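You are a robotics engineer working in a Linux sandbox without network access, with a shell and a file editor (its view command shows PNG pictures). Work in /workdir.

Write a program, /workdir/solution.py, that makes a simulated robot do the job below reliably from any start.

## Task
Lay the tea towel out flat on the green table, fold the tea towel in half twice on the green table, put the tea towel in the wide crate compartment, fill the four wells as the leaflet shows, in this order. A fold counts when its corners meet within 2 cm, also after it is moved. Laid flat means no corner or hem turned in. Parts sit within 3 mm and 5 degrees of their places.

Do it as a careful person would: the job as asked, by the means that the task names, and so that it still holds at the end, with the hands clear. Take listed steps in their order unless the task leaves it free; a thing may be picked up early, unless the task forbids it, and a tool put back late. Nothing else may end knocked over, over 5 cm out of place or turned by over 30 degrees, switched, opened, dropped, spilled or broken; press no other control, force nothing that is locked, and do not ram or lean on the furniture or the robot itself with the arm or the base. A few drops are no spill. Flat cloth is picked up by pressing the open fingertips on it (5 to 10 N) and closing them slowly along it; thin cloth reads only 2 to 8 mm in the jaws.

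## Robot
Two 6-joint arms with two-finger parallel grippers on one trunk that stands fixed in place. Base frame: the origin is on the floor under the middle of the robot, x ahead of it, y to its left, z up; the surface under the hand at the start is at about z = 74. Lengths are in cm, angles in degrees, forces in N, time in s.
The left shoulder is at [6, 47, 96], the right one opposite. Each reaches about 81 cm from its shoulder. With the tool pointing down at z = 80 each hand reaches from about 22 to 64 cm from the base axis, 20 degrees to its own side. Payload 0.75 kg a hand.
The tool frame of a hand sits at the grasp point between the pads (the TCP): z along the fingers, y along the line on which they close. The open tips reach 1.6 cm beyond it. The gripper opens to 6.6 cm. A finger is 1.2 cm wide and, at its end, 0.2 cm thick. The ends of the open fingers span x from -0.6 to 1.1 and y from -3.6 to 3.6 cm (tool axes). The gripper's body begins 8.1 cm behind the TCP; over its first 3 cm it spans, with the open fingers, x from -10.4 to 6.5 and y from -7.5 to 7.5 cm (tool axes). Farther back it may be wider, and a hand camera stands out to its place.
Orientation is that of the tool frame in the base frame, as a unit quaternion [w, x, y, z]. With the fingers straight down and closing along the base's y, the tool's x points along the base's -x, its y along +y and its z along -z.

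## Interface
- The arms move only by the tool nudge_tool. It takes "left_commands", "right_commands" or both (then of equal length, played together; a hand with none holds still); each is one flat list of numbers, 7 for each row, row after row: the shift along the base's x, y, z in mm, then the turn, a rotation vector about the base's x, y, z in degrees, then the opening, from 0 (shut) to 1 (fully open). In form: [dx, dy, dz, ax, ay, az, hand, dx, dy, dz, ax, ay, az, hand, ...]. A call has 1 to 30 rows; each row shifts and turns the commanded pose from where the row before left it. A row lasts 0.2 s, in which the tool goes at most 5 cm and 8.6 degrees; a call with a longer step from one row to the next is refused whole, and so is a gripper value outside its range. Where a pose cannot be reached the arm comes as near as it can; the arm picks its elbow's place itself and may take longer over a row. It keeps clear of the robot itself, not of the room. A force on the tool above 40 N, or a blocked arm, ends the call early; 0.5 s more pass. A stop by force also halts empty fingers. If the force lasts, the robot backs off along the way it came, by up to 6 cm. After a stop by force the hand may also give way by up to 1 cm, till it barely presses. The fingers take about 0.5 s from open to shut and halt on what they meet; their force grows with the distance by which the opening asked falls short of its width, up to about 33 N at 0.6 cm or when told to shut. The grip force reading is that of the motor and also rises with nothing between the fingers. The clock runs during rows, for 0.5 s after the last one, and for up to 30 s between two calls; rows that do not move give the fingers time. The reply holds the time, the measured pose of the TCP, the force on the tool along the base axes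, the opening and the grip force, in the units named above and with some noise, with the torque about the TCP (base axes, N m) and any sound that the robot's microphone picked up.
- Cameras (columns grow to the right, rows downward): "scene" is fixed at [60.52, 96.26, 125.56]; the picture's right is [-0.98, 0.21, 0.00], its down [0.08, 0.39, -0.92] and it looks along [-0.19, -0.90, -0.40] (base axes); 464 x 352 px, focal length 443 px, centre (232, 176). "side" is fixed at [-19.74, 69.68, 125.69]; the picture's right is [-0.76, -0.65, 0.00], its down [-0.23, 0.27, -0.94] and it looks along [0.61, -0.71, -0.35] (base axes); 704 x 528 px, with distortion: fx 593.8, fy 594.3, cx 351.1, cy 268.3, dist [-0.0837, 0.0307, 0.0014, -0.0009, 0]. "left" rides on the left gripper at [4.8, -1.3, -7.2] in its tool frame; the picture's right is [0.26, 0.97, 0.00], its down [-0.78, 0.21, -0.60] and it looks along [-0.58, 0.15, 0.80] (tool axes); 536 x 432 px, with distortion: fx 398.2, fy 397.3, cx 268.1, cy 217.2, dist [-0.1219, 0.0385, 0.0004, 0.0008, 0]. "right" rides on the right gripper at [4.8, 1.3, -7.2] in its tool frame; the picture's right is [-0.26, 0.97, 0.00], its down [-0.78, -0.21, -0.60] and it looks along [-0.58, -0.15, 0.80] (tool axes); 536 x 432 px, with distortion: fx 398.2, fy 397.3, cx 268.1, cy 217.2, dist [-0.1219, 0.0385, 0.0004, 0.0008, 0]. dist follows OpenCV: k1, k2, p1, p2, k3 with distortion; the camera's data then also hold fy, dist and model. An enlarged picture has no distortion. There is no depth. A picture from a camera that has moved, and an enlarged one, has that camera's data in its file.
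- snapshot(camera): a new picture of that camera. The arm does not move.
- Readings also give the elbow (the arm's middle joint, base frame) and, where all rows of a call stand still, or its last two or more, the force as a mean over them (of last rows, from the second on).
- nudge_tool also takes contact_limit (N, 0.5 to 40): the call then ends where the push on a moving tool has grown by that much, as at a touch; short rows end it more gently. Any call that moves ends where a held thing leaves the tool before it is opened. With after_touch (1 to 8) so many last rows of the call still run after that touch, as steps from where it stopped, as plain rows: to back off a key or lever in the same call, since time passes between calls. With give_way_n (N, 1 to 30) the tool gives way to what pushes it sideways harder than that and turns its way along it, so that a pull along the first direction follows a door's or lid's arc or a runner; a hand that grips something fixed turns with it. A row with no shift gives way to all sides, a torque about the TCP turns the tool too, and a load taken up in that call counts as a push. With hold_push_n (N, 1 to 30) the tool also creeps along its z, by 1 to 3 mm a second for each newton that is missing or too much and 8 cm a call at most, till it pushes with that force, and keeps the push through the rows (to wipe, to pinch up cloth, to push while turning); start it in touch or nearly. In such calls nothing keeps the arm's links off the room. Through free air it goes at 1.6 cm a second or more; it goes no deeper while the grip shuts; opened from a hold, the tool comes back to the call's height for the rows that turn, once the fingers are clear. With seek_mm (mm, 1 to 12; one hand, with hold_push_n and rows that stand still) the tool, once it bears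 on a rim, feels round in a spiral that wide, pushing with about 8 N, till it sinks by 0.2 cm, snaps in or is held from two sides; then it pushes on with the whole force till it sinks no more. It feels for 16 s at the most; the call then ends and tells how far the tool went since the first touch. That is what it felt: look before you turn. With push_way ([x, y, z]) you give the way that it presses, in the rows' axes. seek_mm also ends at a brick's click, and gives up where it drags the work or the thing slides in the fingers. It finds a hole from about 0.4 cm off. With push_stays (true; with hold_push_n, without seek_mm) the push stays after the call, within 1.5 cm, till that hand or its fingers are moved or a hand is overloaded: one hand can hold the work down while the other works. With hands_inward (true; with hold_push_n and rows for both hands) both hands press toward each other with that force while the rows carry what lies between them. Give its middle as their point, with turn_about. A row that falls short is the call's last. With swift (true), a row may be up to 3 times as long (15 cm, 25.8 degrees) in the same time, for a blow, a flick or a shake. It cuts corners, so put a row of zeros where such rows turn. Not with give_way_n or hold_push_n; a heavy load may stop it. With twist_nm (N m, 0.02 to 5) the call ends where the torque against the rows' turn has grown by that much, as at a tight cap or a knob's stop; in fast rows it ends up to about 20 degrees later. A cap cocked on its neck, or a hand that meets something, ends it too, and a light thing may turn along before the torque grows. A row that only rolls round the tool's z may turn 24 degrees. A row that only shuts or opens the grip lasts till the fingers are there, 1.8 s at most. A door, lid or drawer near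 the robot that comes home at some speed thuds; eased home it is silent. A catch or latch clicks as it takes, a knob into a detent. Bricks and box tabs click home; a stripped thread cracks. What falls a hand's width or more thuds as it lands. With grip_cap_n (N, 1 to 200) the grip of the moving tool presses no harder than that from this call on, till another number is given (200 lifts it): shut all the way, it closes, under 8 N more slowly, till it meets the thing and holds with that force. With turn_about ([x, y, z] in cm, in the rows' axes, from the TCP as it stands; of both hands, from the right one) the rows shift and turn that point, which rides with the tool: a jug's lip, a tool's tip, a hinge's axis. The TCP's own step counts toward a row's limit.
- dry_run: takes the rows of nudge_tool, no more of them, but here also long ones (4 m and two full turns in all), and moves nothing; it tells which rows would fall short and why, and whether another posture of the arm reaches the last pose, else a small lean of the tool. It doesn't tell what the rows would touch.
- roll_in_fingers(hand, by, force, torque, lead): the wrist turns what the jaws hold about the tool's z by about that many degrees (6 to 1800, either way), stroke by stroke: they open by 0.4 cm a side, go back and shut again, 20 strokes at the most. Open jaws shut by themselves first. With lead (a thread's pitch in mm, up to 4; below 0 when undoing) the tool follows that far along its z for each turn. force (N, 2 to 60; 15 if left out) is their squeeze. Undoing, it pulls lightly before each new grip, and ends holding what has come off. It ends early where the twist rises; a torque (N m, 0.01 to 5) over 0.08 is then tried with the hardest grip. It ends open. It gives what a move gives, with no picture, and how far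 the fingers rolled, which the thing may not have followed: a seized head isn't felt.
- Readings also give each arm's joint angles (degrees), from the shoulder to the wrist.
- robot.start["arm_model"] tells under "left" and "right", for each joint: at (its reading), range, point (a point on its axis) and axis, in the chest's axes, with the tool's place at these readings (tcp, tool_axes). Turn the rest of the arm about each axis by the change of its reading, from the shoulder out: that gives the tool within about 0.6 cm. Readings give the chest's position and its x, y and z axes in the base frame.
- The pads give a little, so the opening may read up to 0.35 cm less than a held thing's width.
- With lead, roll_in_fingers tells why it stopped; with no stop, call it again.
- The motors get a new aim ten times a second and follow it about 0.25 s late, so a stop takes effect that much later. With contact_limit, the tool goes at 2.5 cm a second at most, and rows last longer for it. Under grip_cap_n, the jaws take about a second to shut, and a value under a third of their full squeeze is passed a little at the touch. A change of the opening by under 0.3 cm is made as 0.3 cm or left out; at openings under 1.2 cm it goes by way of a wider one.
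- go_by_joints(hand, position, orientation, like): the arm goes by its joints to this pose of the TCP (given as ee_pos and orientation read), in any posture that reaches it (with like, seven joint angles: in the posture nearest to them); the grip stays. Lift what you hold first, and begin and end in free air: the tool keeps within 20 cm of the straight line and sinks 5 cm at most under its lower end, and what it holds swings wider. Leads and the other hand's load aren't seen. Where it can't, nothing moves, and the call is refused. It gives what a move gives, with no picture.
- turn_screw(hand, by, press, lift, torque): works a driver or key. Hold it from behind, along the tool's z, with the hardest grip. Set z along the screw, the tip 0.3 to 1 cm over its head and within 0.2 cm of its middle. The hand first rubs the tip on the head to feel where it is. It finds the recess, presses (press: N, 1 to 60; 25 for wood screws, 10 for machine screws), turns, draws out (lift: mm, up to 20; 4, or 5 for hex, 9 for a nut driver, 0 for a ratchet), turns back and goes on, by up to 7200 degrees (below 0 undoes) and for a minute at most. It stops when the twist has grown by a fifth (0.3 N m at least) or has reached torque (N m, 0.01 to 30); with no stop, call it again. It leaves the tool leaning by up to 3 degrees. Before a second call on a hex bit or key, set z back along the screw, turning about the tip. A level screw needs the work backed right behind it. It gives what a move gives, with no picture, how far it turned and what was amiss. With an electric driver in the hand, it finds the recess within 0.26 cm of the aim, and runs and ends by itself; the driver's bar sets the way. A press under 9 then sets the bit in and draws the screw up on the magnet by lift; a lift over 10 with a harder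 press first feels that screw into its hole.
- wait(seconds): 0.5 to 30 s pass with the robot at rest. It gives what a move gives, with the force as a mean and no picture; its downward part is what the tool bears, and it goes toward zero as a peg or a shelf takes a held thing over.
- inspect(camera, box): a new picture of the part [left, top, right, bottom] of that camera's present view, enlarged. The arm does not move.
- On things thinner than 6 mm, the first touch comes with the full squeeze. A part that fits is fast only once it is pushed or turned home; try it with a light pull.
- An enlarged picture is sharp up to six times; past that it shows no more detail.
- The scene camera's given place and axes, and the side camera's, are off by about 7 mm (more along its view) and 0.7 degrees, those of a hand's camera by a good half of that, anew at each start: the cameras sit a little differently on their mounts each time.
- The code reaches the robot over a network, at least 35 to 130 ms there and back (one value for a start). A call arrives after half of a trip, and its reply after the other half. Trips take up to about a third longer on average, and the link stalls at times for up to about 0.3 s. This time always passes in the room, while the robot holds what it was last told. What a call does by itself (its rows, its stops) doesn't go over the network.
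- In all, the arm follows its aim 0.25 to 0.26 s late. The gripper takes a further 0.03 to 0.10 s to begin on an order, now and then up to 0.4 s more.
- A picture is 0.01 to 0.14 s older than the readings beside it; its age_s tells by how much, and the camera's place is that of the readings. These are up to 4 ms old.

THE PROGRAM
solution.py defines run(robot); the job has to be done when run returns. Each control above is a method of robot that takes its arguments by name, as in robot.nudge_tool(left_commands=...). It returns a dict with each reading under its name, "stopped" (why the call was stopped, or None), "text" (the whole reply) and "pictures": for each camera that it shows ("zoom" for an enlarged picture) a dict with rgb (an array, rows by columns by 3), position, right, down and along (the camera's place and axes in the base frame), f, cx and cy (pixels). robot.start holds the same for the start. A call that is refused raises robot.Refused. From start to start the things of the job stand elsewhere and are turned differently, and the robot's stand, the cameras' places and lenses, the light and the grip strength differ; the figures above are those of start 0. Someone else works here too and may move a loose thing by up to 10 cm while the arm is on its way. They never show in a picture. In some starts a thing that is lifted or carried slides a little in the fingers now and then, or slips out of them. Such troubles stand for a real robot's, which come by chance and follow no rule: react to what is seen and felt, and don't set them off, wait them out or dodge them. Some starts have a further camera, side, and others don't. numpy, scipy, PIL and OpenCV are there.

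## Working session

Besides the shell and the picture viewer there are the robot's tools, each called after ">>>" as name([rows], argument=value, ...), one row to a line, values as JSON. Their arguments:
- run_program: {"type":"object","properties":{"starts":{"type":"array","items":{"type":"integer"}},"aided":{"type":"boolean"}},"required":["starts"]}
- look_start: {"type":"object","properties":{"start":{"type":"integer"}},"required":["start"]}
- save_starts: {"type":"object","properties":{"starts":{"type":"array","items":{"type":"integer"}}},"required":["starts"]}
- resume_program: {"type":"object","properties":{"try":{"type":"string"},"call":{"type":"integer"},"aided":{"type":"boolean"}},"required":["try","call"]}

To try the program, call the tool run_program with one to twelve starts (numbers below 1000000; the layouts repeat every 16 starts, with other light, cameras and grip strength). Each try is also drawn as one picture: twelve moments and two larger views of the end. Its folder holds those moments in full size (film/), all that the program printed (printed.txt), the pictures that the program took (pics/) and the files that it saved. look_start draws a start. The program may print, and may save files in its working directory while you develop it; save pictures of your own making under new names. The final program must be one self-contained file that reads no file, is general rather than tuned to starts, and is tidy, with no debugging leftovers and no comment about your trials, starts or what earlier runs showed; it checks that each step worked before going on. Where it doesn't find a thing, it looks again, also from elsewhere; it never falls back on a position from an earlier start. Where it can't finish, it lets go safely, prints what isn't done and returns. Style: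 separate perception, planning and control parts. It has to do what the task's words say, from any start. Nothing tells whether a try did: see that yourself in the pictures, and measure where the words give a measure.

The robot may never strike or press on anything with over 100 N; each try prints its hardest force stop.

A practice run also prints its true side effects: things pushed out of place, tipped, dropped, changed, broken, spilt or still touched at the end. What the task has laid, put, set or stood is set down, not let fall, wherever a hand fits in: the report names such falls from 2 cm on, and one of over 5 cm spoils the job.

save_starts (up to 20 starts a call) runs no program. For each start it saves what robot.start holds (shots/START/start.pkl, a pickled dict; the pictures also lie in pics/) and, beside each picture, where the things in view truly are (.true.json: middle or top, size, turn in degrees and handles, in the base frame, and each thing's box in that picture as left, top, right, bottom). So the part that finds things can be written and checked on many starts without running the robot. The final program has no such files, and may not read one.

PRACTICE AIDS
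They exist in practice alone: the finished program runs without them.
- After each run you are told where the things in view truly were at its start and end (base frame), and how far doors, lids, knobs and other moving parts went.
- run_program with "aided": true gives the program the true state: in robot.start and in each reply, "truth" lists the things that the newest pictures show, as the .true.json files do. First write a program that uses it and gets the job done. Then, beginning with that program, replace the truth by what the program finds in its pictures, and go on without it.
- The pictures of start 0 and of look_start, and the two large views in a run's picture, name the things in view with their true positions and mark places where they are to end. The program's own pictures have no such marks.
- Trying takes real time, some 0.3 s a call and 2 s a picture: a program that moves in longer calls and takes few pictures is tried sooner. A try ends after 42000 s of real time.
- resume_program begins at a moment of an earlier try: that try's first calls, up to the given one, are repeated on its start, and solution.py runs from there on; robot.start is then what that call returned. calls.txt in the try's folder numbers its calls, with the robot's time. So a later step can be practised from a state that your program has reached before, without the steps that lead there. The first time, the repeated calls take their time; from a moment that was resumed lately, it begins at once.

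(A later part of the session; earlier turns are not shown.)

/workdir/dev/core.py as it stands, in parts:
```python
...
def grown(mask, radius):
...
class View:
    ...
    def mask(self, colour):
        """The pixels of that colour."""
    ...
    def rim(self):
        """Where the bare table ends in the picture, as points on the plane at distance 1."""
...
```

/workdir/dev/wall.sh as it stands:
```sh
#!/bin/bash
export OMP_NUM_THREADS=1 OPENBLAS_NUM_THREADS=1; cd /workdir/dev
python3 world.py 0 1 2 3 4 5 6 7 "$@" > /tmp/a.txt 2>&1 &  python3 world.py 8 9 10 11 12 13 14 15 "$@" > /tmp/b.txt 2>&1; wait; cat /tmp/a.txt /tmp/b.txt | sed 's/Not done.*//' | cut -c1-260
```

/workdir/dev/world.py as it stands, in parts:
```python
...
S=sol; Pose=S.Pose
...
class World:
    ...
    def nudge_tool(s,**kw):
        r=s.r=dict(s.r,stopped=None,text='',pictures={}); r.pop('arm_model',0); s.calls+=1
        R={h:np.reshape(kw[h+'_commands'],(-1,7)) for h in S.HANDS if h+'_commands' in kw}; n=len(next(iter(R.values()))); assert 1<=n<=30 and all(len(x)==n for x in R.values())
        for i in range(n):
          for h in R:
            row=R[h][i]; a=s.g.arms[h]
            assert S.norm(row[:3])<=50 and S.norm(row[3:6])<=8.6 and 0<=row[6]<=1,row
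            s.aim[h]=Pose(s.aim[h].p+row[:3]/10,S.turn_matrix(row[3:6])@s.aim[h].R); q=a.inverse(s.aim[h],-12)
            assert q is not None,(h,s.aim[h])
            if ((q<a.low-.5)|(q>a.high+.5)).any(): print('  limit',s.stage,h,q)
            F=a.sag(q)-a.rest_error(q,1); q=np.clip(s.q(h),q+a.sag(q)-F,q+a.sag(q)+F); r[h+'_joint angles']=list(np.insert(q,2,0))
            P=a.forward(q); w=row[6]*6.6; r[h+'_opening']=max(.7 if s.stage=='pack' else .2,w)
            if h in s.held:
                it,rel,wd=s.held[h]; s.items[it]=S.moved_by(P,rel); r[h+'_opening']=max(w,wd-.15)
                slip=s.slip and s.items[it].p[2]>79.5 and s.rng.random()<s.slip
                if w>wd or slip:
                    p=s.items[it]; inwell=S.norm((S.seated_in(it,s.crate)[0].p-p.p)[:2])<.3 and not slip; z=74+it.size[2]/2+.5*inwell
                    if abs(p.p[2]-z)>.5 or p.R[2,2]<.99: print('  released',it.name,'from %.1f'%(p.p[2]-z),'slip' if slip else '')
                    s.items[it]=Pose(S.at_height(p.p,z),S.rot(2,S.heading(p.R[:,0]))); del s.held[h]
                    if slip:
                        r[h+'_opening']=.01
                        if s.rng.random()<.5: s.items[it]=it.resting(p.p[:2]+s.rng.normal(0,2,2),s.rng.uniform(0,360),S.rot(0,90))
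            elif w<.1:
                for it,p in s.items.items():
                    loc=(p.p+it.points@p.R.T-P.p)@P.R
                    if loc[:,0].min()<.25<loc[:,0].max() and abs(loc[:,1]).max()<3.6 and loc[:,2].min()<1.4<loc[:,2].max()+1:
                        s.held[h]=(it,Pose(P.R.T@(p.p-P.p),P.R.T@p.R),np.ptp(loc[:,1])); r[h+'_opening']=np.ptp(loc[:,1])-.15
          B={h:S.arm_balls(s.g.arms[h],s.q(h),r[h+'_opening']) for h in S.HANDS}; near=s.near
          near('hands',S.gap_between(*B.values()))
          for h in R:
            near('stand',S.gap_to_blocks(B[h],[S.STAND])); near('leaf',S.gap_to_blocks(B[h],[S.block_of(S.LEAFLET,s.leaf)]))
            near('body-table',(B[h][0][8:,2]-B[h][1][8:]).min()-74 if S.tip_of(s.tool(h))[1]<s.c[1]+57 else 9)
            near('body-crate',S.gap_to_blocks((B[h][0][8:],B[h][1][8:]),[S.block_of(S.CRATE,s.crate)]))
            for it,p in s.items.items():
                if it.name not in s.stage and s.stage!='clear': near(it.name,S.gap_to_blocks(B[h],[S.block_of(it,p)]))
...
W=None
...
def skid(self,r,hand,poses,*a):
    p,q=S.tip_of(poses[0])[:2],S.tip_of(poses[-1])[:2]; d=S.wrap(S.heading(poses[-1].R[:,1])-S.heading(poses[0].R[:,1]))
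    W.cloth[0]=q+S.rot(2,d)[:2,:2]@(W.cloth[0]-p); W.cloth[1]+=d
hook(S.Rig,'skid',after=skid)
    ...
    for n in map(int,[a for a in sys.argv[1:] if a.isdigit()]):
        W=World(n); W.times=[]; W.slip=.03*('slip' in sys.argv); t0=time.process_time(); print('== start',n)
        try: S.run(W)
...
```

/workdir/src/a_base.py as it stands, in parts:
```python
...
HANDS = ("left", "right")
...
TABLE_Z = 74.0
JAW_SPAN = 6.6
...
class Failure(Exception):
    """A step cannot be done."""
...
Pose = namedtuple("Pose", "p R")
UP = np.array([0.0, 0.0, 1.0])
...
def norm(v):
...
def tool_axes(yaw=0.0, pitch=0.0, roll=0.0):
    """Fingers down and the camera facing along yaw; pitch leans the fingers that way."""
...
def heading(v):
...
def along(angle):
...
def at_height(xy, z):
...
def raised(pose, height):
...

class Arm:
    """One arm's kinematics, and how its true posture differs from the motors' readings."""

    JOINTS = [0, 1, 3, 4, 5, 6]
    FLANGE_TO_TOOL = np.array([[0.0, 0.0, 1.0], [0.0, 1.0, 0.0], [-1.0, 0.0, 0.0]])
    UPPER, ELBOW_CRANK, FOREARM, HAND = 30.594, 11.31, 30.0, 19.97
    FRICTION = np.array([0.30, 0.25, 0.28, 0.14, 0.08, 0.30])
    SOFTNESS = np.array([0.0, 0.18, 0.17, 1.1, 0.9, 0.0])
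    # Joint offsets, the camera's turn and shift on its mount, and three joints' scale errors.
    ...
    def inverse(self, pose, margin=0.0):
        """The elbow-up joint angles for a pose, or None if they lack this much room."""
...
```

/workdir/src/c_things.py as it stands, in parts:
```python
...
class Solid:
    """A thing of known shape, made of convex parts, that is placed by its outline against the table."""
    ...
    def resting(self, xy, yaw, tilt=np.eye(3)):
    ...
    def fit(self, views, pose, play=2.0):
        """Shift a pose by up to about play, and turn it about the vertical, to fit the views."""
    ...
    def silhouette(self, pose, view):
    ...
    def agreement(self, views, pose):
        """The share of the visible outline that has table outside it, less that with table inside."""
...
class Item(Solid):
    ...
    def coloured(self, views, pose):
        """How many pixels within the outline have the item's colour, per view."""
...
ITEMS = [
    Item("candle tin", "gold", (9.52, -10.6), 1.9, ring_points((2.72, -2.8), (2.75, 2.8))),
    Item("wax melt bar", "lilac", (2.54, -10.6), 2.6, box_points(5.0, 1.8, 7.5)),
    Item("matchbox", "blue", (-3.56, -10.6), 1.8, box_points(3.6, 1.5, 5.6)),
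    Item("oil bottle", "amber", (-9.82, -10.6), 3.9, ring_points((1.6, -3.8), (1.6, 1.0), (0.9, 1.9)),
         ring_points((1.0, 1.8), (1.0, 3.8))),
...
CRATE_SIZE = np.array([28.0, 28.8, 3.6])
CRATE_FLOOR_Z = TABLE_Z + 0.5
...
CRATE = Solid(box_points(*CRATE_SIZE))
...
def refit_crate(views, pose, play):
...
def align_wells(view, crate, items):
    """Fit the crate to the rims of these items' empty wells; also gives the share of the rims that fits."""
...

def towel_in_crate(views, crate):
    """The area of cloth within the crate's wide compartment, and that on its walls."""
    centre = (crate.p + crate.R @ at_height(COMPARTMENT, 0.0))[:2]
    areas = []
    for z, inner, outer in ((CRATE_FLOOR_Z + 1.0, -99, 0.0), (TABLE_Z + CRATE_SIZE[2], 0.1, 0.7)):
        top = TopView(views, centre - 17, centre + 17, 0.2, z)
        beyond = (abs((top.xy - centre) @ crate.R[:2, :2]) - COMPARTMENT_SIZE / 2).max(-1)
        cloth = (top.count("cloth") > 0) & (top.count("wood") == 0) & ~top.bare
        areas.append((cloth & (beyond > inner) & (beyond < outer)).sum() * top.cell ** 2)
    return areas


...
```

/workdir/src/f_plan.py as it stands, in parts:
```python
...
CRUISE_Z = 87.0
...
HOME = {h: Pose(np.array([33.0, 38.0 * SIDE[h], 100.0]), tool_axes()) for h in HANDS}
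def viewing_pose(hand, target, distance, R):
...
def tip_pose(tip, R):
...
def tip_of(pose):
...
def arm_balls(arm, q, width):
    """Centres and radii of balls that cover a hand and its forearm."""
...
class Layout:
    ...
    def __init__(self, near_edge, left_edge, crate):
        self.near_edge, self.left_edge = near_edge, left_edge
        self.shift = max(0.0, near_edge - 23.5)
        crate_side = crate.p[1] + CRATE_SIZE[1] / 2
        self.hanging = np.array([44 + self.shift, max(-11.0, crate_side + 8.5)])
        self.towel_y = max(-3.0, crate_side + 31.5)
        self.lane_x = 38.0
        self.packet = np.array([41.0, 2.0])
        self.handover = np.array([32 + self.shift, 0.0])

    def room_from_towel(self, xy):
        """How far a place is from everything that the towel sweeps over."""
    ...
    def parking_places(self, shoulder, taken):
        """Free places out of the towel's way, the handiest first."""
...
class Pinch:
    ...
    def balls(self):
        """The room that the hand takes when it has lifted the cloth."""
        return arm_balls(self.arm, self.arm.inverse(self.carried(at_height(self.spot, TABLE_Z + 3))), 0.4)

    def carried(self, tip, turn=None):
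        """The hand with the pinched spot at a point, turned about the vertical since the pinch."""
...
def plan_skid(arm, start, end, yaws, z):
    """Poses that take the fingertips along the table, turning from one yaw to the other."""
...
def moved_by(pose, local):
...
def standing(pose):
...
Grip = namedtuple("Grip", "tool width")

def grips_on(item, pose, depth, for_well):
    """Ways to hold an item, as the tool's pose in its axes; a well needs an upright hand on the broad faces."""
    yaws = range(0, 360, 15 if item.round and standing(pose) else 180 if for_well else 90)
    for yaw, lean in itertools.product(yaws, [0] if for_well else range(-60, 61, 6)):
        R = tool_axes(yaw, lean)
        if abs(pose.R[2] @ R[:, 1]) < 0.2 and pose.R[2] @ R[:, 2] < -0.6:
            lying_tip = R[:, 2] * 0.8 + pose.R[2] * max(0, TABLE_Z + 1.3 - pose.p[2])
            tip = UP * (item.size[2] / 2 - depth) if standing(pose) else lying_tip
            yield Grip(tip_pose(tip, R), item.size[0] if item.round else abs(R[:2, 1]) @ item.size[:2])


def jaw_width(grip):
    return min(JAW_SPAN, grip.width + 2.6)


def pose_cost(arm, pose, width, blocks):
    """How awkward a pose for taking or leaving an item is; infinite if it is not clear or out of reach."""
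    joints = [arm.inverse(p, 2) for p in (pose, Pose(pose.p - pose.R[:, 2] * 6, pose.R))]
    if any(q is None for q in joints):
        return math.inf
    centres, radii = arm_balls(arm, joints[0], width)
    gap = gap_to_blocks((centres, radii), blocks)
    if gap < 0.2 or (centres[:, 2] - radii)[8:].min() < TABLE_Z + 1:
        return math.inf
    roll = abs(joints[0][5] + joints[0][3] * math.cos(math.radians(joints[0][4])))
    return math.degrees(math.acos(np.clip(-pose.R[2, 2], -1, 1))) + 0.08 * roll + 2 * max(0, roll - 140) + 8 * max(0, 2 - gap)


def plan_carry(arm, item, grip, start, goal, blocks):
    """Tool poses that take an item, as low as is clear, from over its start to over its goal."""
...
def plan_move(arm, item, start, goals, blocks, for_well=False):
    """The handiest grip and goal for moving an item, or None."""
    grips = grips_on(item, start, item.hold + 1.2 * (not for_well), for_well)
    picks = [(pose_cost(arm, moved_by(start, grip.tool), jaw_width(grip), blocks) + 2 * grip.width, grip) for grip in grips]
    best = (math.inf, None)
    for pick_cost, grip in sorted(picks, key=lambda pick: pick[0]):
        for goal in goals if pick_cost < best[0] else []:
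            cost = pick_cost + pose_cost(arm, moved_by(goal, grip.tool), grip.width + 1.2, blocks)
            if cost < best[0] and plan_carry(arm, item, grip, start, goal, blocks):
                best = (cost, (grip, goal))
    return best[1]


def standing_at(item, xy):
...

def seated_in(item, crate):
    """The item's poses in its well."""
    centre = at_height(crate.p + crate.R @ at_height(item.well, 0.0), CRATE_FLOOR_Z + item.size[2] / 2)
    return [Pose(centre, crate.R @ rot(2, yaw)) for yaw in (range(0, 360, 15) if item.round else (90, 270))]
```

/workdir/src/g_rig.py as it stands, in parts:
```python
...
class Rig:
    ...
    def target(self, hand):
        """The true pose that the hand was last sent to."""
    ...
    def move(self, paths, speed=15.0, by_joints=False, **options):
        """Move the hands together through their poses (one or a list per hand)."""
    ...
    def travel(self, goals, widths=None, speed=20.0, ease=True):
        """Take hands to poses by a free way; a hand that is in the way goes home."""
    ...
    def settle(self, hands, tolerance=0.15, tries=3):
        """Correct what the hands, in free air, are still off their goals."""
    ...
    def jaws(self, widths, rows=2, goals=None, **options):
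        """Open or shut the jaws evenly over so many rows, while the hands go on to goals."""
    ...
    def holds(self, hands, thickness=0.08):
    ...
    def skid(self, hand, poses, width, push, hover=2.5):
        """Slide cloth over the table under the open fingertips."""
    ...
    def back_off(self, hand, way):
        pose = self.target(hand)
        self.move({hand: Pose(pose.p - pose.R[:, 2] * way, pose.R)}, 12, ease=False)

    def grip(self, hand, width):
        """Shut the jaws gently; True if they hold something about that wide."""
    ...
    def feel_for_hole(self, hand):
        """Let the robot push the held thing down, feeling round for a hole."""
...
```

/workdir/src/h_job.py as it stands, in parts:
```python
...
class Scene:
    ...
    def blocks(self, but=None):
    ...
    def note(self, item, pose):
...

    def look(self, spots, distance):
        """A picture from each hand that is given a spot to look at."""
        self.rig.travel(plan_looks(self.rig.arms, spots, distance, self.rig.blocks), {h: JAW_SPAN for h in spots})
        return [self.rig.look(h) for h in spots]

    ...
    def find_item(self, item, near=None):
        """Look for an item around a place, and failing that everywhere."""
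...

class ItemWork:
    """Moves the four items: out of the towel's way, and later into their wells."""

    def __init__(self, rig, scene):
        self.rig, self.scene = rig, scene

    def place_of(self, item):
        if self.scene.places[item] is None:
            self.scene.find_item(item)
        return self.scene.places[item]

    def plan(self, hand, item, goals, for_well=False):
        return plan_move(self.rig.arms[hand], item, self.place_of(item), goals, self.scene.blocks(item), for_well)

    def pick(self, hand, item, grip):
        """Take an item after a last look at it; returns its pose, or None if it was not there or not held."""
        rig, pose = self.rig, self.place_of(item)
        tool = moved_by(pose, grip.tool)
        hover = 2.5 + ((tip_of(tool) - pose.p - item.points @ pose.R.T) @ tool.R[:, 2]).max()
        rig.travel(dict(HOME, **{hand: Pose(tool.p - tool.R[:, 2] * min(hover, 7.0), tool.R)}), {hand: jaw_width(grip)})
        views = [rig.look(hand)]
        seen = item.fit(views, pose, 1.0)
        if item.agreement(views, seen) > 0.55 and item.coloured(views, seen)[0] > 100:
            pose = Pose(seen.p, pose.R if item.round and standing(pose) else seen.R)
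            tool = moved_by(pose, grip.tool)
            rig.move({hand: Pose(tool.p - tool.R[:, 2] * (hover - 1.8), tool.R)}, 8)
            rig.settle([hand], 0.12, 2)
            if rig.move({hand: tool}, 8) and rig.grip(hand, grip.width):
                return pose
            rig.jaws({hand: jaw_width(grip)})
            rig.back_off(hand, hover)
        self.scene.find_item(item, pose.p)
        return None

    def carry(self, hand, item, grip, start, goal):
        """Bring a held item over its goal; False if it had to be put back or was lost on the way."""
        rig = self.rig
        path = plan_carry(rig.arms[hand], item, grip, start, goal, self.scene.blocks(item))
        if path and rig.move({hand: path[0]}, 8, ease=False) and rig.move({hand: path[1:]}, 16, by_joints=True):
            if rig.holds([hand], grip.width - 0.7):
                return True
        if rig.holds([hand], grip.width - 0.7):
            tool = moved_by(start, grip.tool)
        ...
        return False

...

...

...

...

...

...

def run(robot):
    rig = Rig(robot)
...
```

```bash
cd /workdir; python3 - <<'E'
p='src/f_plan.py'; s=open(p).read()
s=s.replace('''        return arm_balls(self.arm, self.arm.inverse(self.carried(at_height(self.spot, TABLE_Z + 3))), 0.4)
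''','''        return arm_balls(self.arm, self.arm.inverse(self.pose(0.4, TABLE_Z + 2.5)), 0.4)
''')
old=s[s.index("def grips_on("):s.index("def jaw_width")]
new='''def grips_on(item, pose, for_well):
    """Ways to hold an item, as the tool's pose in its axes; a well needs an upright hand on the broad faces."""
    yaws = range(0, 360, 15 if item.round else 180 if for_well else 90)
    leans = [0] if for_well else range(-60, 61, 6) if standing(pose) else range(-132, 133, 6)
    for R in itertools.starmap(tool_axes, itertools.product(yaws, leans)):
        width = item.size[0] if item.round else abs(R[:2, 1]) @ item.size[:2]
        if abs(pose.R[2] @ R[:, 1]) < (0.6 if item.round else 0.2) and pose.R[2] @ R[:, 2] < -0.6:
            if standing(pose):
                tip = UP * (item.size[2] / 2 - item.hold - 1.2 * (not for_well))
            else:
                tip = R[:, 2] * 0.8 + pose.R[2] * max(0, TABLE_Z + 1.3 - pose.p[2])
            yield Grip(tip_pose(tip, R), width)


'''
s=s.replace(old,new)
s=s.replace("    if gap < 0.2 or (centres[:, 2] - radii)[8:].min() < TABLE_Z + 1:\n","    heights = centres[:, 2] - radii - TABLE_Z\n    if gap < 0.2 or heights[:8].min() < 0 or heights[8:].min() < 1:\n")
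s=s.replace("    grips = grips_on(item, start, item.hold + 1.2 * (not for_well), for_well)\n","    grips = grips_on(item, start, for_well)\n")
s=s.replace('''def seated_in(item, crate):''','''def lying_at(item, xy, pose, shoulder):
    """Poses in which an item that lies like this one has its top toward a shoulder, ready to be stood up."""
    turn = heading(shoulder[:2] - xy) - heading(pose.R[:, 2])
    return [item.resting(xy, turn + swing, pose.R) for swing in (0, -30, 30)]


def plan_drag(arm, item, pose):
    """Poses that draw a box lying out of reach nearer, under the fingertips."""
    yaw = heading(pose.p - arm.shoulder)
    return plan_skid(arm, pose.p[:2], pose.p[:2] - along(yaw) * 9, (yaw, yaw), 2 * pose.p[2] - TABLE_Z)


def seated_in(item, crate):''')
open(p,'w').write(s)

p='src/c_things.py'; s=open(p).read()
s=s.replace('''def towel_in_crate(''','''def shows_seated(view, item, pose):
    """Whether the item's colour shows on what would stand out of its well, and hardly anywhere else."""
    points = pose.p + item.points @ pose.R.T
    above = at_height(points, np.maximum(points[:, 2], TABLE_Z + CRATE_SIZE[2]))
    outline = Solid(above).silhouette(Pose(np.zeros(3), np.eye(3)), view)
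    colour = view.mask(item.colour)
    return colour[outline].mean() > 0.1 and colour[grown(outline, 40) & ~grown(outline, 10)].sum() < 0.3 * colour[outline].sum()


def towel_in_crate(''')
open(p,'w').write(s)

p='src/h_job.py'; s=open(p).read()
old=s[s.index("class ItemWork:"):s.index("def run(robot):")]
new='''class ItemWork:
    """Moves the four items: out of the towel's way, and later into their wells."""

    WELL_DEPTH = TABLE_Z + CRATE_SIZE[2] - CRATE_FLOOR_Z

    def __init__(self, rig, scene):
        self.rig, self.scene = rig, scene

    def plan(self, hand, item, goals, for_well=False):
        return plan_move(self.rig.arms[hand], item, self.scene.place_of(item), goals, self.scene.blocks(item), for_well)

    # ---- one move

    def pick(self, hand, item, grip):
        """Take an item after a last look at it; returns the pose that it had."""
        rig, pose = self.rig, self.scene.place_of(item)
        tool = moved_by(pose, grip.tool)
        hover = 2.5 + ((tip_of(tool) - pose.p - item.points @ pose.R.T) @ tool.R[:, 2]).max()
        rig.travel(dict(HOME, **{hand: drawn_back(tool, min(hover, 7.0))}), {hand: jaw_width(grip)})
        views = [rig.look(hand)]
        seen = item.fit(views, pose, 1.0)
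        if item.agreement(views, seen) < 0.55 or item.coloured(views, seen)[0] < 100:
            raise Failure(f"the {item.name} is not where it was")
        pose = Pose(seen.p, pose.R if item.round and standing(pose) else seen.R)
        tool = moved_by(pose, grip.tool)
        rig.move({hand: drawn_back(tool, hover - 1.8)}, 8)
        rig.settle([hand], 0.12, 2)
        if not (rig.move({hand: tool}, 8) and rig.grip(hand, grip.width)):
            raise Failure(f"the jaws missed the {item.name}")
        return pose

    def bring(self, hand, grip, poses, speed, **options):
        """Move a held item through tool poses."""
        if not (self.rig.move({hand: poses}, speed, **options) and self.rig.holds([hand], grip.width - 0.7)):
            raise Failure("an item was lost or caught on its way")

    def carry(self, hand, item, grip, start, goal):
        path = plan_carry(self.rig.arms[hand], item, grip, start, goal, self.scene.blocks(item))
        if path is None:
            raise Failure(f"there is no free way for the {item.name}")
        self.bring(hand, grip, path[0], 8, ease=False)
        self.bring(hand, grip, path[1:], 16, by_joints=True)

    def stand(self, hand, grip, goal):
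        self.bring(hand, grip, raised(moved_by(goal, grip.tool), 0.05), 7)

    def insert(self, hand, grip, goal):
        """Lower the held item into its well, feeling for the well if it lands on the rim."""
        rig, tool, depth = self.rig, moved_by(goal, grip.tool), self.WELL_DEPTH

        def height():
            return rig.pose(hand).p[2] - tool.p[2]

        self.bring(hand, grip, raised(tool, depth + 0.6), 8)
        rig.settle([hand], 0.07, 3)
        self.bring(hand, grip, raised(tool, depth - 1.0), 4)
        if height() > depth - 0.65:
            self.bring(hand, grip, raised(tool, depth), 4)
            rig.feel_for_hole(hand)
            tool = Pose(at_height(rig.pose(hand).p, tool.p[2]), tool.R)
        if height() < depth - 0.65:
            self.bring(hand, grip, tool, 5)
        if height() > 1.0:
            raise Failure("an item does not go into its well")

    def put_back(self, hand, item, grip, start):
        rig, tool = self.rig, moved_by(start, grip.tool)
        z = max(rig.target(hand).p[2], tool.p[2] + 6.5)
        way = [Pose(at_height(pose.p, z), pose.R) for pose in (rig.target(hand), tool)]
        with contextlib.suppress(Failure):
            self.bring(hand, grip, way + [tool], 10, by_joints=True)

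    def transfer(self, hand, item, grip, goal, set_down, play):
        """Take an item to a goal and open the jaws by that play; False if it had to be looked for again."""
        rig, start, done = self.rig, None, False
        try:
            start = self.pick(hand, item, grip)
            self.carry(hand, item, grip, start, goal)
            set_down(hand, grip, goal)
            done = True
        except Failure:
            if start and rig.holds([hand], grip.width - 0.7):
                self.put_back(hand, item, grip, start)
        near = tip_of(rig.target(hand))
        if rig.width[hand] < 0.1:
            rig.jaws({hand: min(JAW_SPAN, grip.width + play)}, 3)
        rig.back_off(hand, item.hold + 3.0)
        if done:
            self.scene.note(item, goal)
        else:
            self.scene.find_item(item, near)
        return done

    def shift(self, item, spots):
        """Stand an item on the first spot that a hand can take it to, or else make that easier."""
        pose, arms = self.scene.place_of(item), self.rig.arms
        options = [(hand, standing_at(item, spot)) for spot in spots for hand in HANDS]
        if not standing(pose):
            options += [(hand, lying_at(item, spot, pose, arms[hand].shoulder)) for spot in spots for hand in HANDS]
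        for hand, goals in options:
            plan = self.plan(hand, item, goals)
            if plan:
                self.transfer(hand, item, *plan, self.stand, 2.0)
                return
        if standing(pose) or item.round:
            raise Failure(f"there is no way to move the {item.name}")
        hand = "left" if pose.p[1] > 0 else "right"
        poses = plan_drag(arms[hand], item, pose)
        self.rig.skid(hand, poses, 1.5, 4)
        self.scene.find_item(item, tip_of(poses[-1]))

    # ---- the steps

    def clear_table(self):
        """Put the items where the towel will not touch them."""
        layout, shoulder = self.scene.layout, self.rig.arms["left"].shoulder
        for _ in range(14):
            places = {item: self.scene.place_of(item) for item in ITEMS}
            in_way = [item for item, pose in places.items() if layout.room_from_towel(pose.p) < 2.8]
            if not in_way:
                return
            item = min(in_way, key=lambda item: norm(places[item].p - shoulder - [50, 0, 0]))
            others = [pose.p for other, pose in places.items() if other is not item]
            self.shift(item, layout.parking_places(shoulder, others)[:200:20])
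        raise Failure("the items cannot be put out of the towel's way")

    def look_into_well(self, item, distance):
        well = at_height(seated_in(item, self.scene.crate)[0].p, TABLE_Z + CRATE_SIZE[2])
        self.rig.travel({"right": viewing_pose("right", well, distance, tool_axes(90))}, {"right": JAW_SPAN})
        return self.rig.look("right")

    def see_well(self, item):
        """Find the empty wells exactly, from just above this item's."""
        scene = self.scene
        for distance in (20, 26, 32):
            view = self.look_into_well(item, distance)
            crate, share = align_wells(view, scene.crate, ITEMS[ITEMS.index(item):])
            if share > 0.4:
                scene.crate = crate
                return
            scene.crate = refit_crate([view], CRATE.resting(scene.crate.p, heading(scene.crate.R[:, 0])), 2.0)
        raise Failure(f"the well for the {item.name} is not in sight")

    def fill_well(self, item):
        """Bring an item within the right hand's reach and seat it in its well."""
        scene = self.scene

        def plan():
            return standing(scene.place_of(item)) and self.plan("right", item, seated_in(item, scene.crate), True)

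        for _ in range(10):
            if plan():
                self.see_well(item)
            found = plan()
            if not found:
                self.shift(item, scene.layout.handovers)
            elif self.transfer("right", item, *found, self.insert, 1.0):
                if shows_seated(self.look_into_well(item, 26), item, scene.place_of(item)):
                    return
                scene.find_item(item)
        raise Failure(f"the {item.name} does not go into its well")


'''
s=s.replace(old,new)
s=s.replace('''    def look(self, spots, distance):''','''    def place_of(self, item):
        if self.places[item] is None:
            self.find_item(item)
        return self.places[item]

    def look(self, spots, distance):''')
open(p,'w').write(s)
p='src/f_plan.py'; s=open(p).read()
s=s.replace("        self.handover = np.array([32 + self.shift, 0.0])","        self.handovers = np.array([[32, 0], [30, -4], [36, 0]]) + [self.shift, 0]")
open(p,'w').write(s)
p='src/a_base.py'; s=open(p).read()
s=s.replace('''class Arm:''','''def drawn_back(pose, way):
    return Pose(pose.p - pose.R[:, 2] * way, pose.R)


class Arm:''')
open(p,'w').write(s)
p='src/g_rig.py'; s=open(p).read()
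s=s.replace('''        pose = self.target(hand)
        self.move({hand: Pose(pose.p - pose.R[:, 2] * way, pose.R)}, 12, ease=False)
''','''        """Draw the hand back along its fingers, if they are down among the things."""
        if tip_of(self.target(hand))[2] < CRUISE_Z - 3:
            self.move({hand: drawn_back(self.target(hand), way)}, 12, ease=False)
''')
open(p,'w').write(s)
p='src/f_plan.py'; s=open(p).read()
s=s.replace("(pose, Pose(pose.p - pose.R[:, 2] * 6, pose.R))","(pose, drawn_back(pose, 7))")
open(p,'w').write(s)
p='dev/world.py'; s=open(p).read()
s=s.replace("slip=s.slip and s.items[it].p[2]>79.5 and s.rng.random()<s.slip","slip=s.slip and 75.5<s.items[it].p[2]-it.size[2]/2 and s.rng.random()<s.slip and s.calls-s.gripped<3")
s=s.replace("                        r[h+'_opening']=.01\n","                        r[h+'_opening']=.01; r['stopped']='left the tool'; s.gripped=-9\n")
s=s.replace("            elif w<.1:","            elif w<.1 and 'grip_cap_n' in kw:").replace("r[h+'_opening']=np.ptp(loc[:,1])-.15","r[h+'_opening']=np.ptp(loc[:,1])-.15; s.gripped=s.calls")
s=s.replace("        for i in range(n):\n","        for i in range(n):\n          if r['stopped']: break\n").replace("W.slip=.03*","W.slip=.15*").replace("rng.random()<.5: s.items","rng.random()<.8: s.items")
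s=s.replace("    W.cloth[0]=q+S.rot","""    if a[0]==1.5:
        it=min(W.items,key=lambda k:S.norm(W.items[k].p[:2]-p)); W.items[it]=Pose(W.items[it].p+S.at_height(q-p,0.),W.items[it].R); print('  dragged',it.name); return
    W.cloth[0]=q+S.rot""")
open(p,'w').write(s)
E
dev/build.sh; dev/wall.sh slip | grep -v "slip$"
```

```text
== start 0
  Failure t=66 an item was lost or caught on its way ['clear_table', 'shift', 'transfer', 'carry', 'bring']
  Failure t=346 an item was lost or caught on its way ['fill_well', 'shift', 'transfer', 'carry', 'bring']
  Failure t=362 an item was lost or caught on its way ['fill_well', 'shift', 'transfer', 'carry', 'bring']
  Failure t=403 an item was lost or caught on its way ['run', 'fill_well', 'transfer', 'carry', 'bring']
  released wax melt bar from -0.0 
  Failure t=480 an item was lost or caught on its way ['fill_well', 'shift', 'transfer', 'carry', 'bring']
  Failure t=494 an item was lost or caught on its way ['fill_well', 'shift', 'transfer', 'carry', 'bring']
  Failure t=510 an item was lost or caught on its way ['fill_well', 'shift', 'transfer', 'carry', 'bring']
  Failure t=528 an item was lost or caught on its way ['fill_well', 'shift', 'transfer', 'carry', 'bring']
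  dragged matchbox
  released matchbox from -2.0 
  Failure t=580 the matchbox is not where it was ['run', 'fill_well', 'shift', 'transfer', 'pick']
  t 675 cpu 22 calls 321 pics 88 [26, 93, 164, 187, 234, 282, 334, 469, 622] {('well matchbox', 'stand'): -1.8, ('well matchbox', 'oil bottle'): -0.7}
  wells [0.04, 0.03, 0.08, 0.1]
  near oil bottle ['<module>', 'run', 'fill_well', 'shift', 'skid', [54.0, 38.0, 75.0], [33.0, -38.0, 98.0]]
  near stand ['shift', 'transfer', 'pick', 'travel', 'follow', [29.0, 2.0, 79.0], [33.0, -38.0, 98.0]]
== start 1
  Failure t=68 an item was lost or caught on its way ['clear_table', 'shift', 'transfer', 'carry', 'bring']
  Failure t=85 an item was lost or caught on its way ['clear_table', 'shift', 'transfer', 'carry', 'bring']
  released matchbox from 0.1 
  Failure t=369 an item was lost or caught on its way ['fill_well', 'shift', 'transfer', 'carry', 'bring']
  released wax melt bar from -2.8 
  Failure t=398 the wax melt bar is not where it was ['run', 'fill_well', 'shift', 'transfer', 'pick']
  Failure t=423 an item was lost or caught on its way ['run', 'fill_well', 'transfer', 'carry', 'bring']
  Failure t=442 an item was lost or caught on its way ['fill_well', 'shift', 'transfer', 'carry', 'bring']
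  t 599 cpu 19 calls 278 pics 75 [26, 133, 190, 213, 260, 308, 358, 488, 546] {('well wax melt bar', 'oil bottle'): 0.0}
  wells [0.03, 0.16, 0.09, 0.07]
  near oil bottle ['shift', 'transfer', 'pick', 'move', 'follow', [53.0, 34.0, 75.0], [33.0, -38.0, 98.0]]
== start 2
  Failure t=68 an item was lost or caught on its way ['clear_table', 'shift', 'transfer', 'carry', 'bring']
  Failure t=85 an item was lost or caught on its way ['clear_table', 'shift', 'transfer', 'carry', 'bring']
  Failure t=105 an item was lost or caught on its way ['clear_table', 'shift', 'transfer', 'carry', 'bring']
  released candle tin from 0.0 
  Failure t=144 an item was lost or caught on its way ['clear_table', 'shift', 'transfer', 'carry', 'bring']
  Failure t=162 an item was lost or caught on its way ['clear_table', 'shift', 'transfer', 'carry', 'bring']
  Failure t=181 an item was lost or caught on its way ['clear_table', 'shift', 'transfer', 'carry', 'bring']
  Failure t=200 an item was lost or caught on its way ['clear_table', 'shift', 'transfer', 'carry', 'bring']
  Failure t=429 the candle tin is not where it was ['run', 'fill_well', 'shift', 'transfer', 'pick']
  Failure t=521 an item was lost or caught on its way ['run', 'fill_well', 'transfer', 'carry', 'bring']
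  released wax melt bar from 0.0 
  t 682 cpu 25 calls 326 pics 87 [25, 228, 304, 327, 375, 423, 488, 585, 631] {('flatten', 'stand'): 0.2}
  wells [0.05, 0.06, 0.08, 0.13]
  near stand ['run', 'flatten', 'take_long_hem', 'pinch', 'pinch', [49.0, 7.0, 73.0], [28.0, -3.0, 73.0]]
== start 3
  Failure t=84 an item was lost or caught on its way ['clear_table', 'shift', 'transfer', 'carry', 'bring']
  Failure t=104 an item was lost or caught on its way ['clear_table', 'shift', 'transfer', 'carry', 'bring']
  Failure t=126 an item was lost or caught on its way ['clear_table', 'shift', 'transfer', 'carry', 'bring']
  released matchbox from -0.0 
  t 539 cpu 19 calls 256 pics 65 [26, 163, 224, 247, 295, 343, 391, 439, 485] {}
  wells [0.09, 0.11, 0.12, 0.14]
== start 4
  Failure t=65 an item was lost or caught on its way ['clear_table', 'shift', 'transfer', 'carry', 'bring']
  released candle tin from -0.1 
  Failure t=102 an item was lost or caught on its way ['clear_table', 'shift', 'transfer', 'carry', 'bring']
  Failure t=328 the candle tin is not where it was ['run', 'fill_well', 'shift', 'transfer', 'pick']
  Failure t=420 an item was lost or caught on its way ['run', 'fill_well', 'transfer', 'carry', 'bring']
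  released wax melt bar from -0.0 
  t 593 cpu 21 calls 276 pics 72 [26, 132, 206, 229, 276, 325, 386, 485, 539] {('clear', 'stand'): 0.8}
  wells [0.04, 0.04, 0.05, 0.09]
== start 5
  Failure t=68 an item was lost or caught on its way ['clear_table', 'shift', 'transfer', 'carry', 'bring']
  Failure t=88 an item was lost or caught on its way ['clear_table', 'shift', 'transfer', 'carry', 'bring']
  Failure t=113 an item was lost or caught on its way ['clear_table', 'shift', 'transfer', 'carry', 'bring']
  Failure t=137 an item was lost or caught on its way ['clear_table', 'shift', 'transfer', 'carry', 'bring']
  Failure t=157 an item was lost or caught on its way ['clear_table', 'shift', 'transfer', 'carry', 'bring']
  released wax melt bar from 0.0 
  Failure t=377 an item was lost or caught on its way ['fill_well', 'shift', 'transfer', 'carry', 'bring']
  released candle tin from 0.0 
  Failure t=415 the candle tin is not where it was ['run', 'fill_well', 'shift', 'transfer', 'pick']
  Failure t=465 an item was lost or caught on its way ['fill_well', 'shift', 'transfer', 'carry', 'bring']
  released wax melt bar from -2.8 
  Failure t=496 the wax melt bar is not where it was ['run', 'fill_well', 'shift', 'transfer', 'pick']
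  Failure t=563 an item was lost or caught on its way ['run', 'fill_well', 'transfer', 'carry', 'bring']
  released matchbox from -0.0 
  Failure t=613 an item was lost or caught on its way ['run', 'fill_well', 'transfer', 'carry', 'bring']
  released matchbox from -0.0 
  Failure t=658 an item was lost or caught on its way ['run', 'fill_well', 'transfer', 'carry', 'bring']
  Failure t=682 an item was lost or caught on its way ['run', 'fill_well', 'transfer', 'carry', 'bring']
  Failure t=729 an item was lost or caught on its way ['fill_well', 'shift', 'transfer', 'carry', 'bring']
  t 785 cpu 28 calls 368 pics 103 [25, 186, 246, 270, 317, 366, 454, 530, 719] {('clear', 'stand'): 0.4, ('well candle tin', 'stand'): 0.5, ('well candle tin', 'matchbox'): 0.8}
  wells [0.03, 0.05, 0.06, 0.06]
  near stand ['shift', 'transfer', 'pick', 'grip', 'jaws', [29.0, 36.0, 75.0], [33.0, -38.0, 98.0]]
== start 6
  Failure t=75 an item was lost or caught on its way ['clear_table', 'shift', 'transfer', 'carry', 'bring']
  Failure t=93 an item was lost or caught on its way ['clear_table', 'shift', 'transfer', 'carry', 'bring']
  released candle tin from -0.0 
  Failure t=306 an item was lost or caught on its way ['fill_well', 'shift', 'transfer', 'carry', 'bring']
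  released candle tin from 0.0 
  Failure t=337 the candle tin is not where it was ['run', 'fill_well', 'shift', 'transfer', 'pick']
  Failure t=418 an item was lost or caught on its way ['run', 'fill_well', 'transfer', 'carry', 'bring']
  Failure t=554 an item was lost or caught on its way ['run', 'fill_well', 'transfer', 'carry', 'bring']
  t 620 cpu 23 calls 286 pics 76 [27, 120, 176, 199, 247, 295, 381, 463, 520] {('well candle tin', 'wax melt bar'): -0.7, ('well wax melt bar', 'candle tin'): 0.6, ('well matchbox', 'oil bottle'): 0.6}
  wells [0.18, 0.07, 0.15, 0.08]
  near wax melt bar ['shift', 'transfer', 'pick', 'grip', 'jaws', [62.0, 36.0, 76.0], [33.0, -38.0, 98.0]]
== start 7
  Failure t=66 an item was lost or caught on its way ['clear_table', 'shift', 'transfer', 'carry', 'bring']
  Failure t=86 an item was lost or caught on its way ['clear_table', 'shift', 'transfer', 'carry', 'bring']
  released matchbox from -0.0 
  Failure t=132 an item was lost or caught on its way ['clear_table', 'shift', 'transfer', 'carry', 'bring']
  Failure t=369 an item was lost or caught on its way ['fill_well', 'shift', 'transfer', 'carry', 'bring']
  released candle tin from 0.0 
  Failure t=404 the candle tin is not where it was ['run', 'fill_well', 'shift', 'transfer', 'pick']
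  Failure t=427 an item was lost or caught on its way ['run', 'fill_well', 'transfer', 'carry', 'bring']
  Failure t=504 an item was lost or caught on its way ['fill_well', 'shift', 'transfer', 'carry', 'bring']
  Failure t=520 an item was lost or caught on its way ['fill_well', 'shift', 'transfer', 'carry', 'bring']
  Failure t=540 an item was lost or caught on its way ['fill_well', 'shift', 'transfer', 'carry', 'bring']
  Failure t=562 an item was lost or caught on its way ['fill_well', 'shift', 'transfer', 'carry', 'bring']
  Failure t=612 an item was lost or caught on its way ['run', 'fill_well', 'transfer', 'carry', 'bring']
  released wax melt bar from 0.0 
  Failure t=662 an item was lost or caught on its way ['run', 'fill_well', 'transfer', 'carry', 'bring']
  released wax melt bar from 0.0 
  Failure t=711 an item was lost or caught on its way ['run', 'fill_well', 'transfer', 'carry', 'bring']
  Failure t=721 the wax melt bar does not go into its well ['<module>', 'run', 'fill_well']
Stopped: the wax melt bar does not go into its well. 
  t 724 cpu 28 calls 329 pics 93 [26, 165, 237, 259, 307, 355, 491] {('flatten', 'hands'): 0.7, ('well candle tin', 'oil bottle'): 0.7}
  wells [0.06, 54.04, 98.24, 89.78]
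== start 8
  Failure t=309 an item was lost or caught on its way ['run', 'fill_well', 'transfer', 'carry', 'bring']
  Failure t=327 an item was lost or caught on its way ['fill_well', 'shift', 'transfer', 'carry', 'bring']
  released candle tin from -0.0 
  Failure t=458 an item was lost or caught on its way ['fill_well', 'shift', 'transfer', 'carry', 'bring']
  dragged matchbox
  Failure t=479 the matchbox is not where it was ['run', 'fill_well', 'shift', 'transfer', 'pick']
  Failure t=487 the matchbox is not where it was ['run', 'fill_well', 'shift', 'transfer', 'pick']
  Failure t=494 the matchbox is not where it was ['run', 'fill_well', 'shift', 'transfer', 'pick']
  Failure t=502 the matchbox is not where it was ['run', 'fill_well', 'shift', 'transfer', 'pick']
  Failure t=510 the matchbox is not where it was ['run', 'fill_well', 'shift', 'transfer', 'pick']
  Failure t=517 the matchbox is not where it was ['run', 'fill_well', 'shift', 'transfer', 'pick']
  Failure t=525 the matchbox is not where it was ['run', 'fill_well', 'shift', 'transfer', 'pick']
  Failure t=540 an item was lost or caught on its way ['fill_well', 'shift', 'transfer', 'carry', 'bring']
  Failure t=547 the matchbox does not go into its well ['<module>', 'run', 'fill_well']
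Stopped: the matchbox does not go into its well. 
  t 549 cpu 23 calls 255 pics 86 [26, 82, 155, 178, 224, 273, 392, 447] {}
  wells [0.03, 0.05, 97.33, 87.72]
== start 9
  Failure t=67 an item was lost or caught on its way ['clear_table', 'shift', 'transfer', 'carry', 'bring']
  Failure t=420 an item was lost or caught on its way ['fill_well', 'shift', 'transfer', 'carry', 'bring']
  dragged matchbox
  released matchbox from -2.0 
  Failure t=462 the matchbox is not where it was ['run', 'fill_well', 'shift', 'transfer', 'pick']
  t 561 cpu 20 calls 264 pics 69 [26, 113, 186, 209, 256, 305, 354, 410, 505] {('well matchbox', 'oil bottle'): -2.1}
  wells [0.02, 0.06, 0.03, 0.04]
  near oil bottle ['<module>', 'run', 'fill_well', 'shift', 'skid', [60.0, 32.0, 75.0], [33.0, -38.0, 98.0]]
== start 10
  Failure t=70 an item was lost or caught on its way ['clear_table', 'shift', 'transfer', 'carry', 'bring']
  Failure t=86 an item was lost or caught on its way ['clear_table', 'shift', 'transfer', 'carry', 'bring']
  Failure t=92 there is no way to move the oil bottle ['<module>', 'run', 'clear_table', 'shift']
Stopped: there is no way to move the oil bottle. 
  t 95 cpu 11 calls 50 pics 28 [26] {}
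  wells [95.06, 87.09, 92.85, 60.93]
== start 11
  Failure t=35 an item was lost or caught on its way ['clear_table', 'shift', 'transfer', 'carry', 'bring']
  released wax melt bar from -2.8 
  Failure t=98 the oil bottle is not where it was ['run', 'clear_table', 'shift', 'transfer', 'pick']
  Failure t=112 the oil bottle is not where it was ['run', 'clear_table', 'shift', 'transfer', 'pick']
  Failure t=126 the oil bottle is not where it was ['run', 'clear_table', 'shift', 'transfer', 'pick']
  Failure t=140 the oil bottle is not where it was ['run', 'clear_table', 'shift', 'transfer', 'pick']
  Failure t=153 the oil bottle is not where it was ['run', 'clear_table', 'shift', 'transfer', 'pick']
  Failure t=386 an item was lost or caught on its way ['fill_well', 'shift', 'transfer', 'carry', 'bring']
  Failure t=402 an item was lost or caught on its way ['fill_well', 'shift', 'transfer', 'carry', 'bring']
  Failure t=419 an item was lost or caught on its way ['fill_well', 'shift', 'transfer', 'carry', 'bring']
  Failure t=437 an item was lost or caught on its way ['fill_well', 'shift', 'transfer', 'carry', 'bring']
  Failure t=456 an item was lost or caught on its way ['fill_well', 'shift', 'transfer', 'carry', 'bring']
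  Failure t=503 an item was lost or caught on its way ['run', 'fill_well', 'transfer', 'carry', 'bring']
  Failure t=522 an item was lost or caught on its way ['fill_well', 'shift', 'transfer', 'carry', 'bring']
  released candle tin from -0.1 
  Failure t=592 the wax melt bar is not where it was ['run', 'fill_well', 'shift', 'transfer', 'pick']
  Failure t=632 an item was lost or caught on its way ['run', 'fill_well', 'transfer', 'carry', 'bring']
  Failure t=654 an item was lost or caught on its way ['fill_well', 'shift', 'transfer', 'carry', 'bring']
  Failure t=758 an item was lost or caught on its way ['run', 'fill_well', 'transfer', 'carry', 'bring']
  Failure t=779 an item was lost or caught on its way ['fill_well', 'shift', 'transfer', 'carry', 'bring']
  t 907 cpu 33 calls 414 pics 118 [26, 181, 257, 279, 327, 375, 588, 725, 852] {}
  wells [0.07, 0.01, 0.09, 0.11]
== start 12
  Failure t=65 an item was lost or caught on its way ['clear_table', 'shift', 'transfer', 'carry', 'bring']
  Failure t=384 an item was lost or caught on its way ['run', 'fill_well', 'transfer', 'carry', 'bring']
  Failure t=404 an item was lost or caught on its way ['fill_well', 'shift', 'transfer', 'carry', 'bring']
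  released wax melt bar from 0.0 
  Failure t=503 an item was lost or caught on its way ['run', 'fill_well', 'transfer', 'carry', 'bring']
  Failure t=552 an item was lost or caught on its way ['run', 'fill_well', 'transfer', 'carry', 'bring']
  Failure t=650 an item was lost or caught on its way ['run', 'fill_well', 'transfer', 'carry', 'bring']
  Failure t=695 an item was lost or caught on its way ['run', 'fill_well', 'transfer', 'carry', 'bring']
  Failure t=718 the left hand cannot reach [31.  0. 81.] ['shift', 'transfer', 'carry', 'bring', 'move', 'track']
  released oil bottle from -2.2 
  t 766 cpu 25 calls 357 pics 91 [26, 112, 182, 205, 252, 301, 351, 469, 617] {('flatten', 'hands'): 0.5, ('well oil bottle', 'stand'): 0.7}
  wells [0.02, 0.06, 0.04, 0.14]
  near hands ['run', 'flatten', 'take_long_hem', 'trail', 'jaws', [32.0, 6.0, 102.0], [56.0, 6.0, 102.0]]
== start 13
  Failure t=35 an item was lost or caught on its way ['clear_table', 'shift', 'transfer', 'carry', 'bring']
  Failure t=90 an item was lost or caught on its way ['clear_table', 'shift', 'transfer', 'carry', 'bring']
  Failure t=106 an item was lost or caught on its way ['clear_table', 'shift', 'transfer', 'carry', 'bring']
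  Failure t=124 an item was lost or caught on its way ['clear_table', 'shift', 'transfer', 'carry', 'bring']
  Failure t=140 an item was lost or caught on its way ['clear_table', 'shift', 'transfer', 'carry', 'bring']
  Failure t=157 an item was lost or caught on its way ['clear_table', 'shift', 'transfer', 'carry', 'bring']
  Failure t=175 an item was lost or caught on its way ['clear_table', 'shift', 'transfer', 'carry', 'bring']
  Failure t=196 an item was lost or caught on its way ['clear_table', 'shift', 'transfer', 'carry', 'bring']
  Failure t=206 there is no way to move the candle tin ['<module>', 'run', 'clear_table', 'shift']
Stopped: there is no way to move the candle tin. 
  t 208 cpu 13 calls 112 pics 46 [26] {}
  wells [63.85, 87.32, 75.54, 96.98]
== start 14
  Failure t=35 an item was lost or caught on its way ['clear_table', 'shift', 'transfer', 'carry', 'bring']
  Failure t=104 an item was lost or caught on its way ['clear_table', 'shift', 'transfer', 'carry', 'bring']
  Failure t=122 an item was lost or caught on its way ['clear_table', 'shift', 'transfer', 'carry', 'bring']
  dragged wax melt bar
  released wax melt bar from 0.0 
  Failure t=391 an item was lost or caught on its way ['run', 'fill_well', 'transfer', 'carry', 'bring']
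  released candle tin from 0.1 
  Failure t=437 an item was lost or caught on its way ['run', 'fill_well', 'transfer', 'carry', 'bring']
  Failure t=488 an item was lost or caught on its way ['run', 'fill_well', 'transfer', 'carry', 'bring']
  released candle tin from -0.0 
  Failure t=516 the candle tin is not where it was ['run', 'fill_well', 'shift', 'transfer', 'pick']
  Failure t=568 an item was lost or caught on its way ['fill_well', 'shift', 'transfer', 'carry', 'bring']
  dragged wax melt bar
  released wax melt bar from -2.8 
  Failure t=614 the wax melt bar is not where it was ['run', 'fill_well', 'shift', 'transfer', 'pick']
  Failure t=692 an item was lost or caught on its way ['run', 'fill_well', 'transfer', 'carry', 'bring']
  Failure t=712 an item was lost or caught on its way ['fill_well', 'shift', 'transfer', 'carry', 'bring']
  Failure t=793 an item was lost or caught on its way ['run', 'fill_well', 'transfer', 'carry', 'bring']
  t 861 cpu 37 calls 405 pics 107 [26, 162, 237, 260, 307, 357, 557, 658, 758] {('flatten', 'stand'): 0.4, ('well wax melt bar', 'candle tin'): 0.6, ('well wax melt bar', 'matchbox'): -1.9, ('well wax melt bar', 'oil bottle'): -1.2}
  wells [0.05, 0.09, 0.02, 0.1]
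  near stand ['run', 'flatten', 'take_long_hem', 'pinch', 'pinch', [48.0, 4.0, 73.0], [30.0, -10.0, 73.0]]
  near oil bottle ['run', 'fill_well', 'shift', 'skid', 'press', [70.0, 25.0, 76.0], [33.0, -38.0, 98.0]]
  near matchbox ['<module>', 'run', 'fill_well', 'shift', 'skid', [62.0, 27.0, 75.0], [33.0, -38.0, 98.0]]
== start 15
  Failure t=69 an item was lost or caught on its way ['clear_table', 'shift', 'transfer', 'carry', 'bring']
  Failure t=88 an item was lost or caught on its way ['clear_table', 'shift', 'transfer', 'carry', 'bring']
  Failure t=108 an item was lost or caught on its way ['clear_table', 'shift', 'transfer', 'carry', 'bring']
  Failure t=130 an item was lost or caught on its way ['clear_table', 'shift', 'transfer', 'carry', 'bring']
  Failure t=149 an item was lost or caught on its way ['clear_table', 'shift', 'transfer', 'carry', 'bring']
  released matchbox from 0.2 
  Failure t=410 an item was lost or caught on its way ['run', 'fill_well', 'transfer', 'carry', 'bring']
  Failure t=458 an item was lost or caught on its way ['run', 'fill_well', 'transfer', 'carry', 'bring']
  released candle tin from 0.0 
  Failure t=557 an item was lost or caught on its way ['run', 'fill_well', 'transfer', 'carry', 'bring']
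  Failure t=606 an item was lost or caught on its way ['run', 'fill_well', 'transfer', 'carry', 'bring']
  released wax melt bar from 0.0 
  Failure t=708 an item was lost or caught on its way ['run', 'fill_well', 'transfer', 'carry', 'bring']
  Failure t=732 an item was lost or caught on its way ['run', 'fill_well', 'transfer', 'carry', 'bring']
  Failure t=752 an item was lost or caught on its way ['fill_well', 'shift', 'transfer', 'carry', 'bring']
  Failure t=833 an item was lost or caught on its way ['run', 'fill_well', 'transfer', 'carry', 'bring']
  Failure t=852 an item was lost or caught on its way ['fill_well', 'shift', 'transfer', 'carry', 'bring']
  Failure t=876 an item was lost or caught on its way ['run', 'fill_well', 'transfer', 'carry', 'bring']
  released oil bottle from -2.2 
  Failure t=907 the oil bottle is not where it was ['run', 'fill_well', 'shift', 'transfer', 'pick']
  t 954 cpu 37 calls 447 pics 118 [26, 180, 254, 276, 324, 373, 524, 672, 800] {}
  wells [0.08, 0.02, 0.07, 0.15]
```

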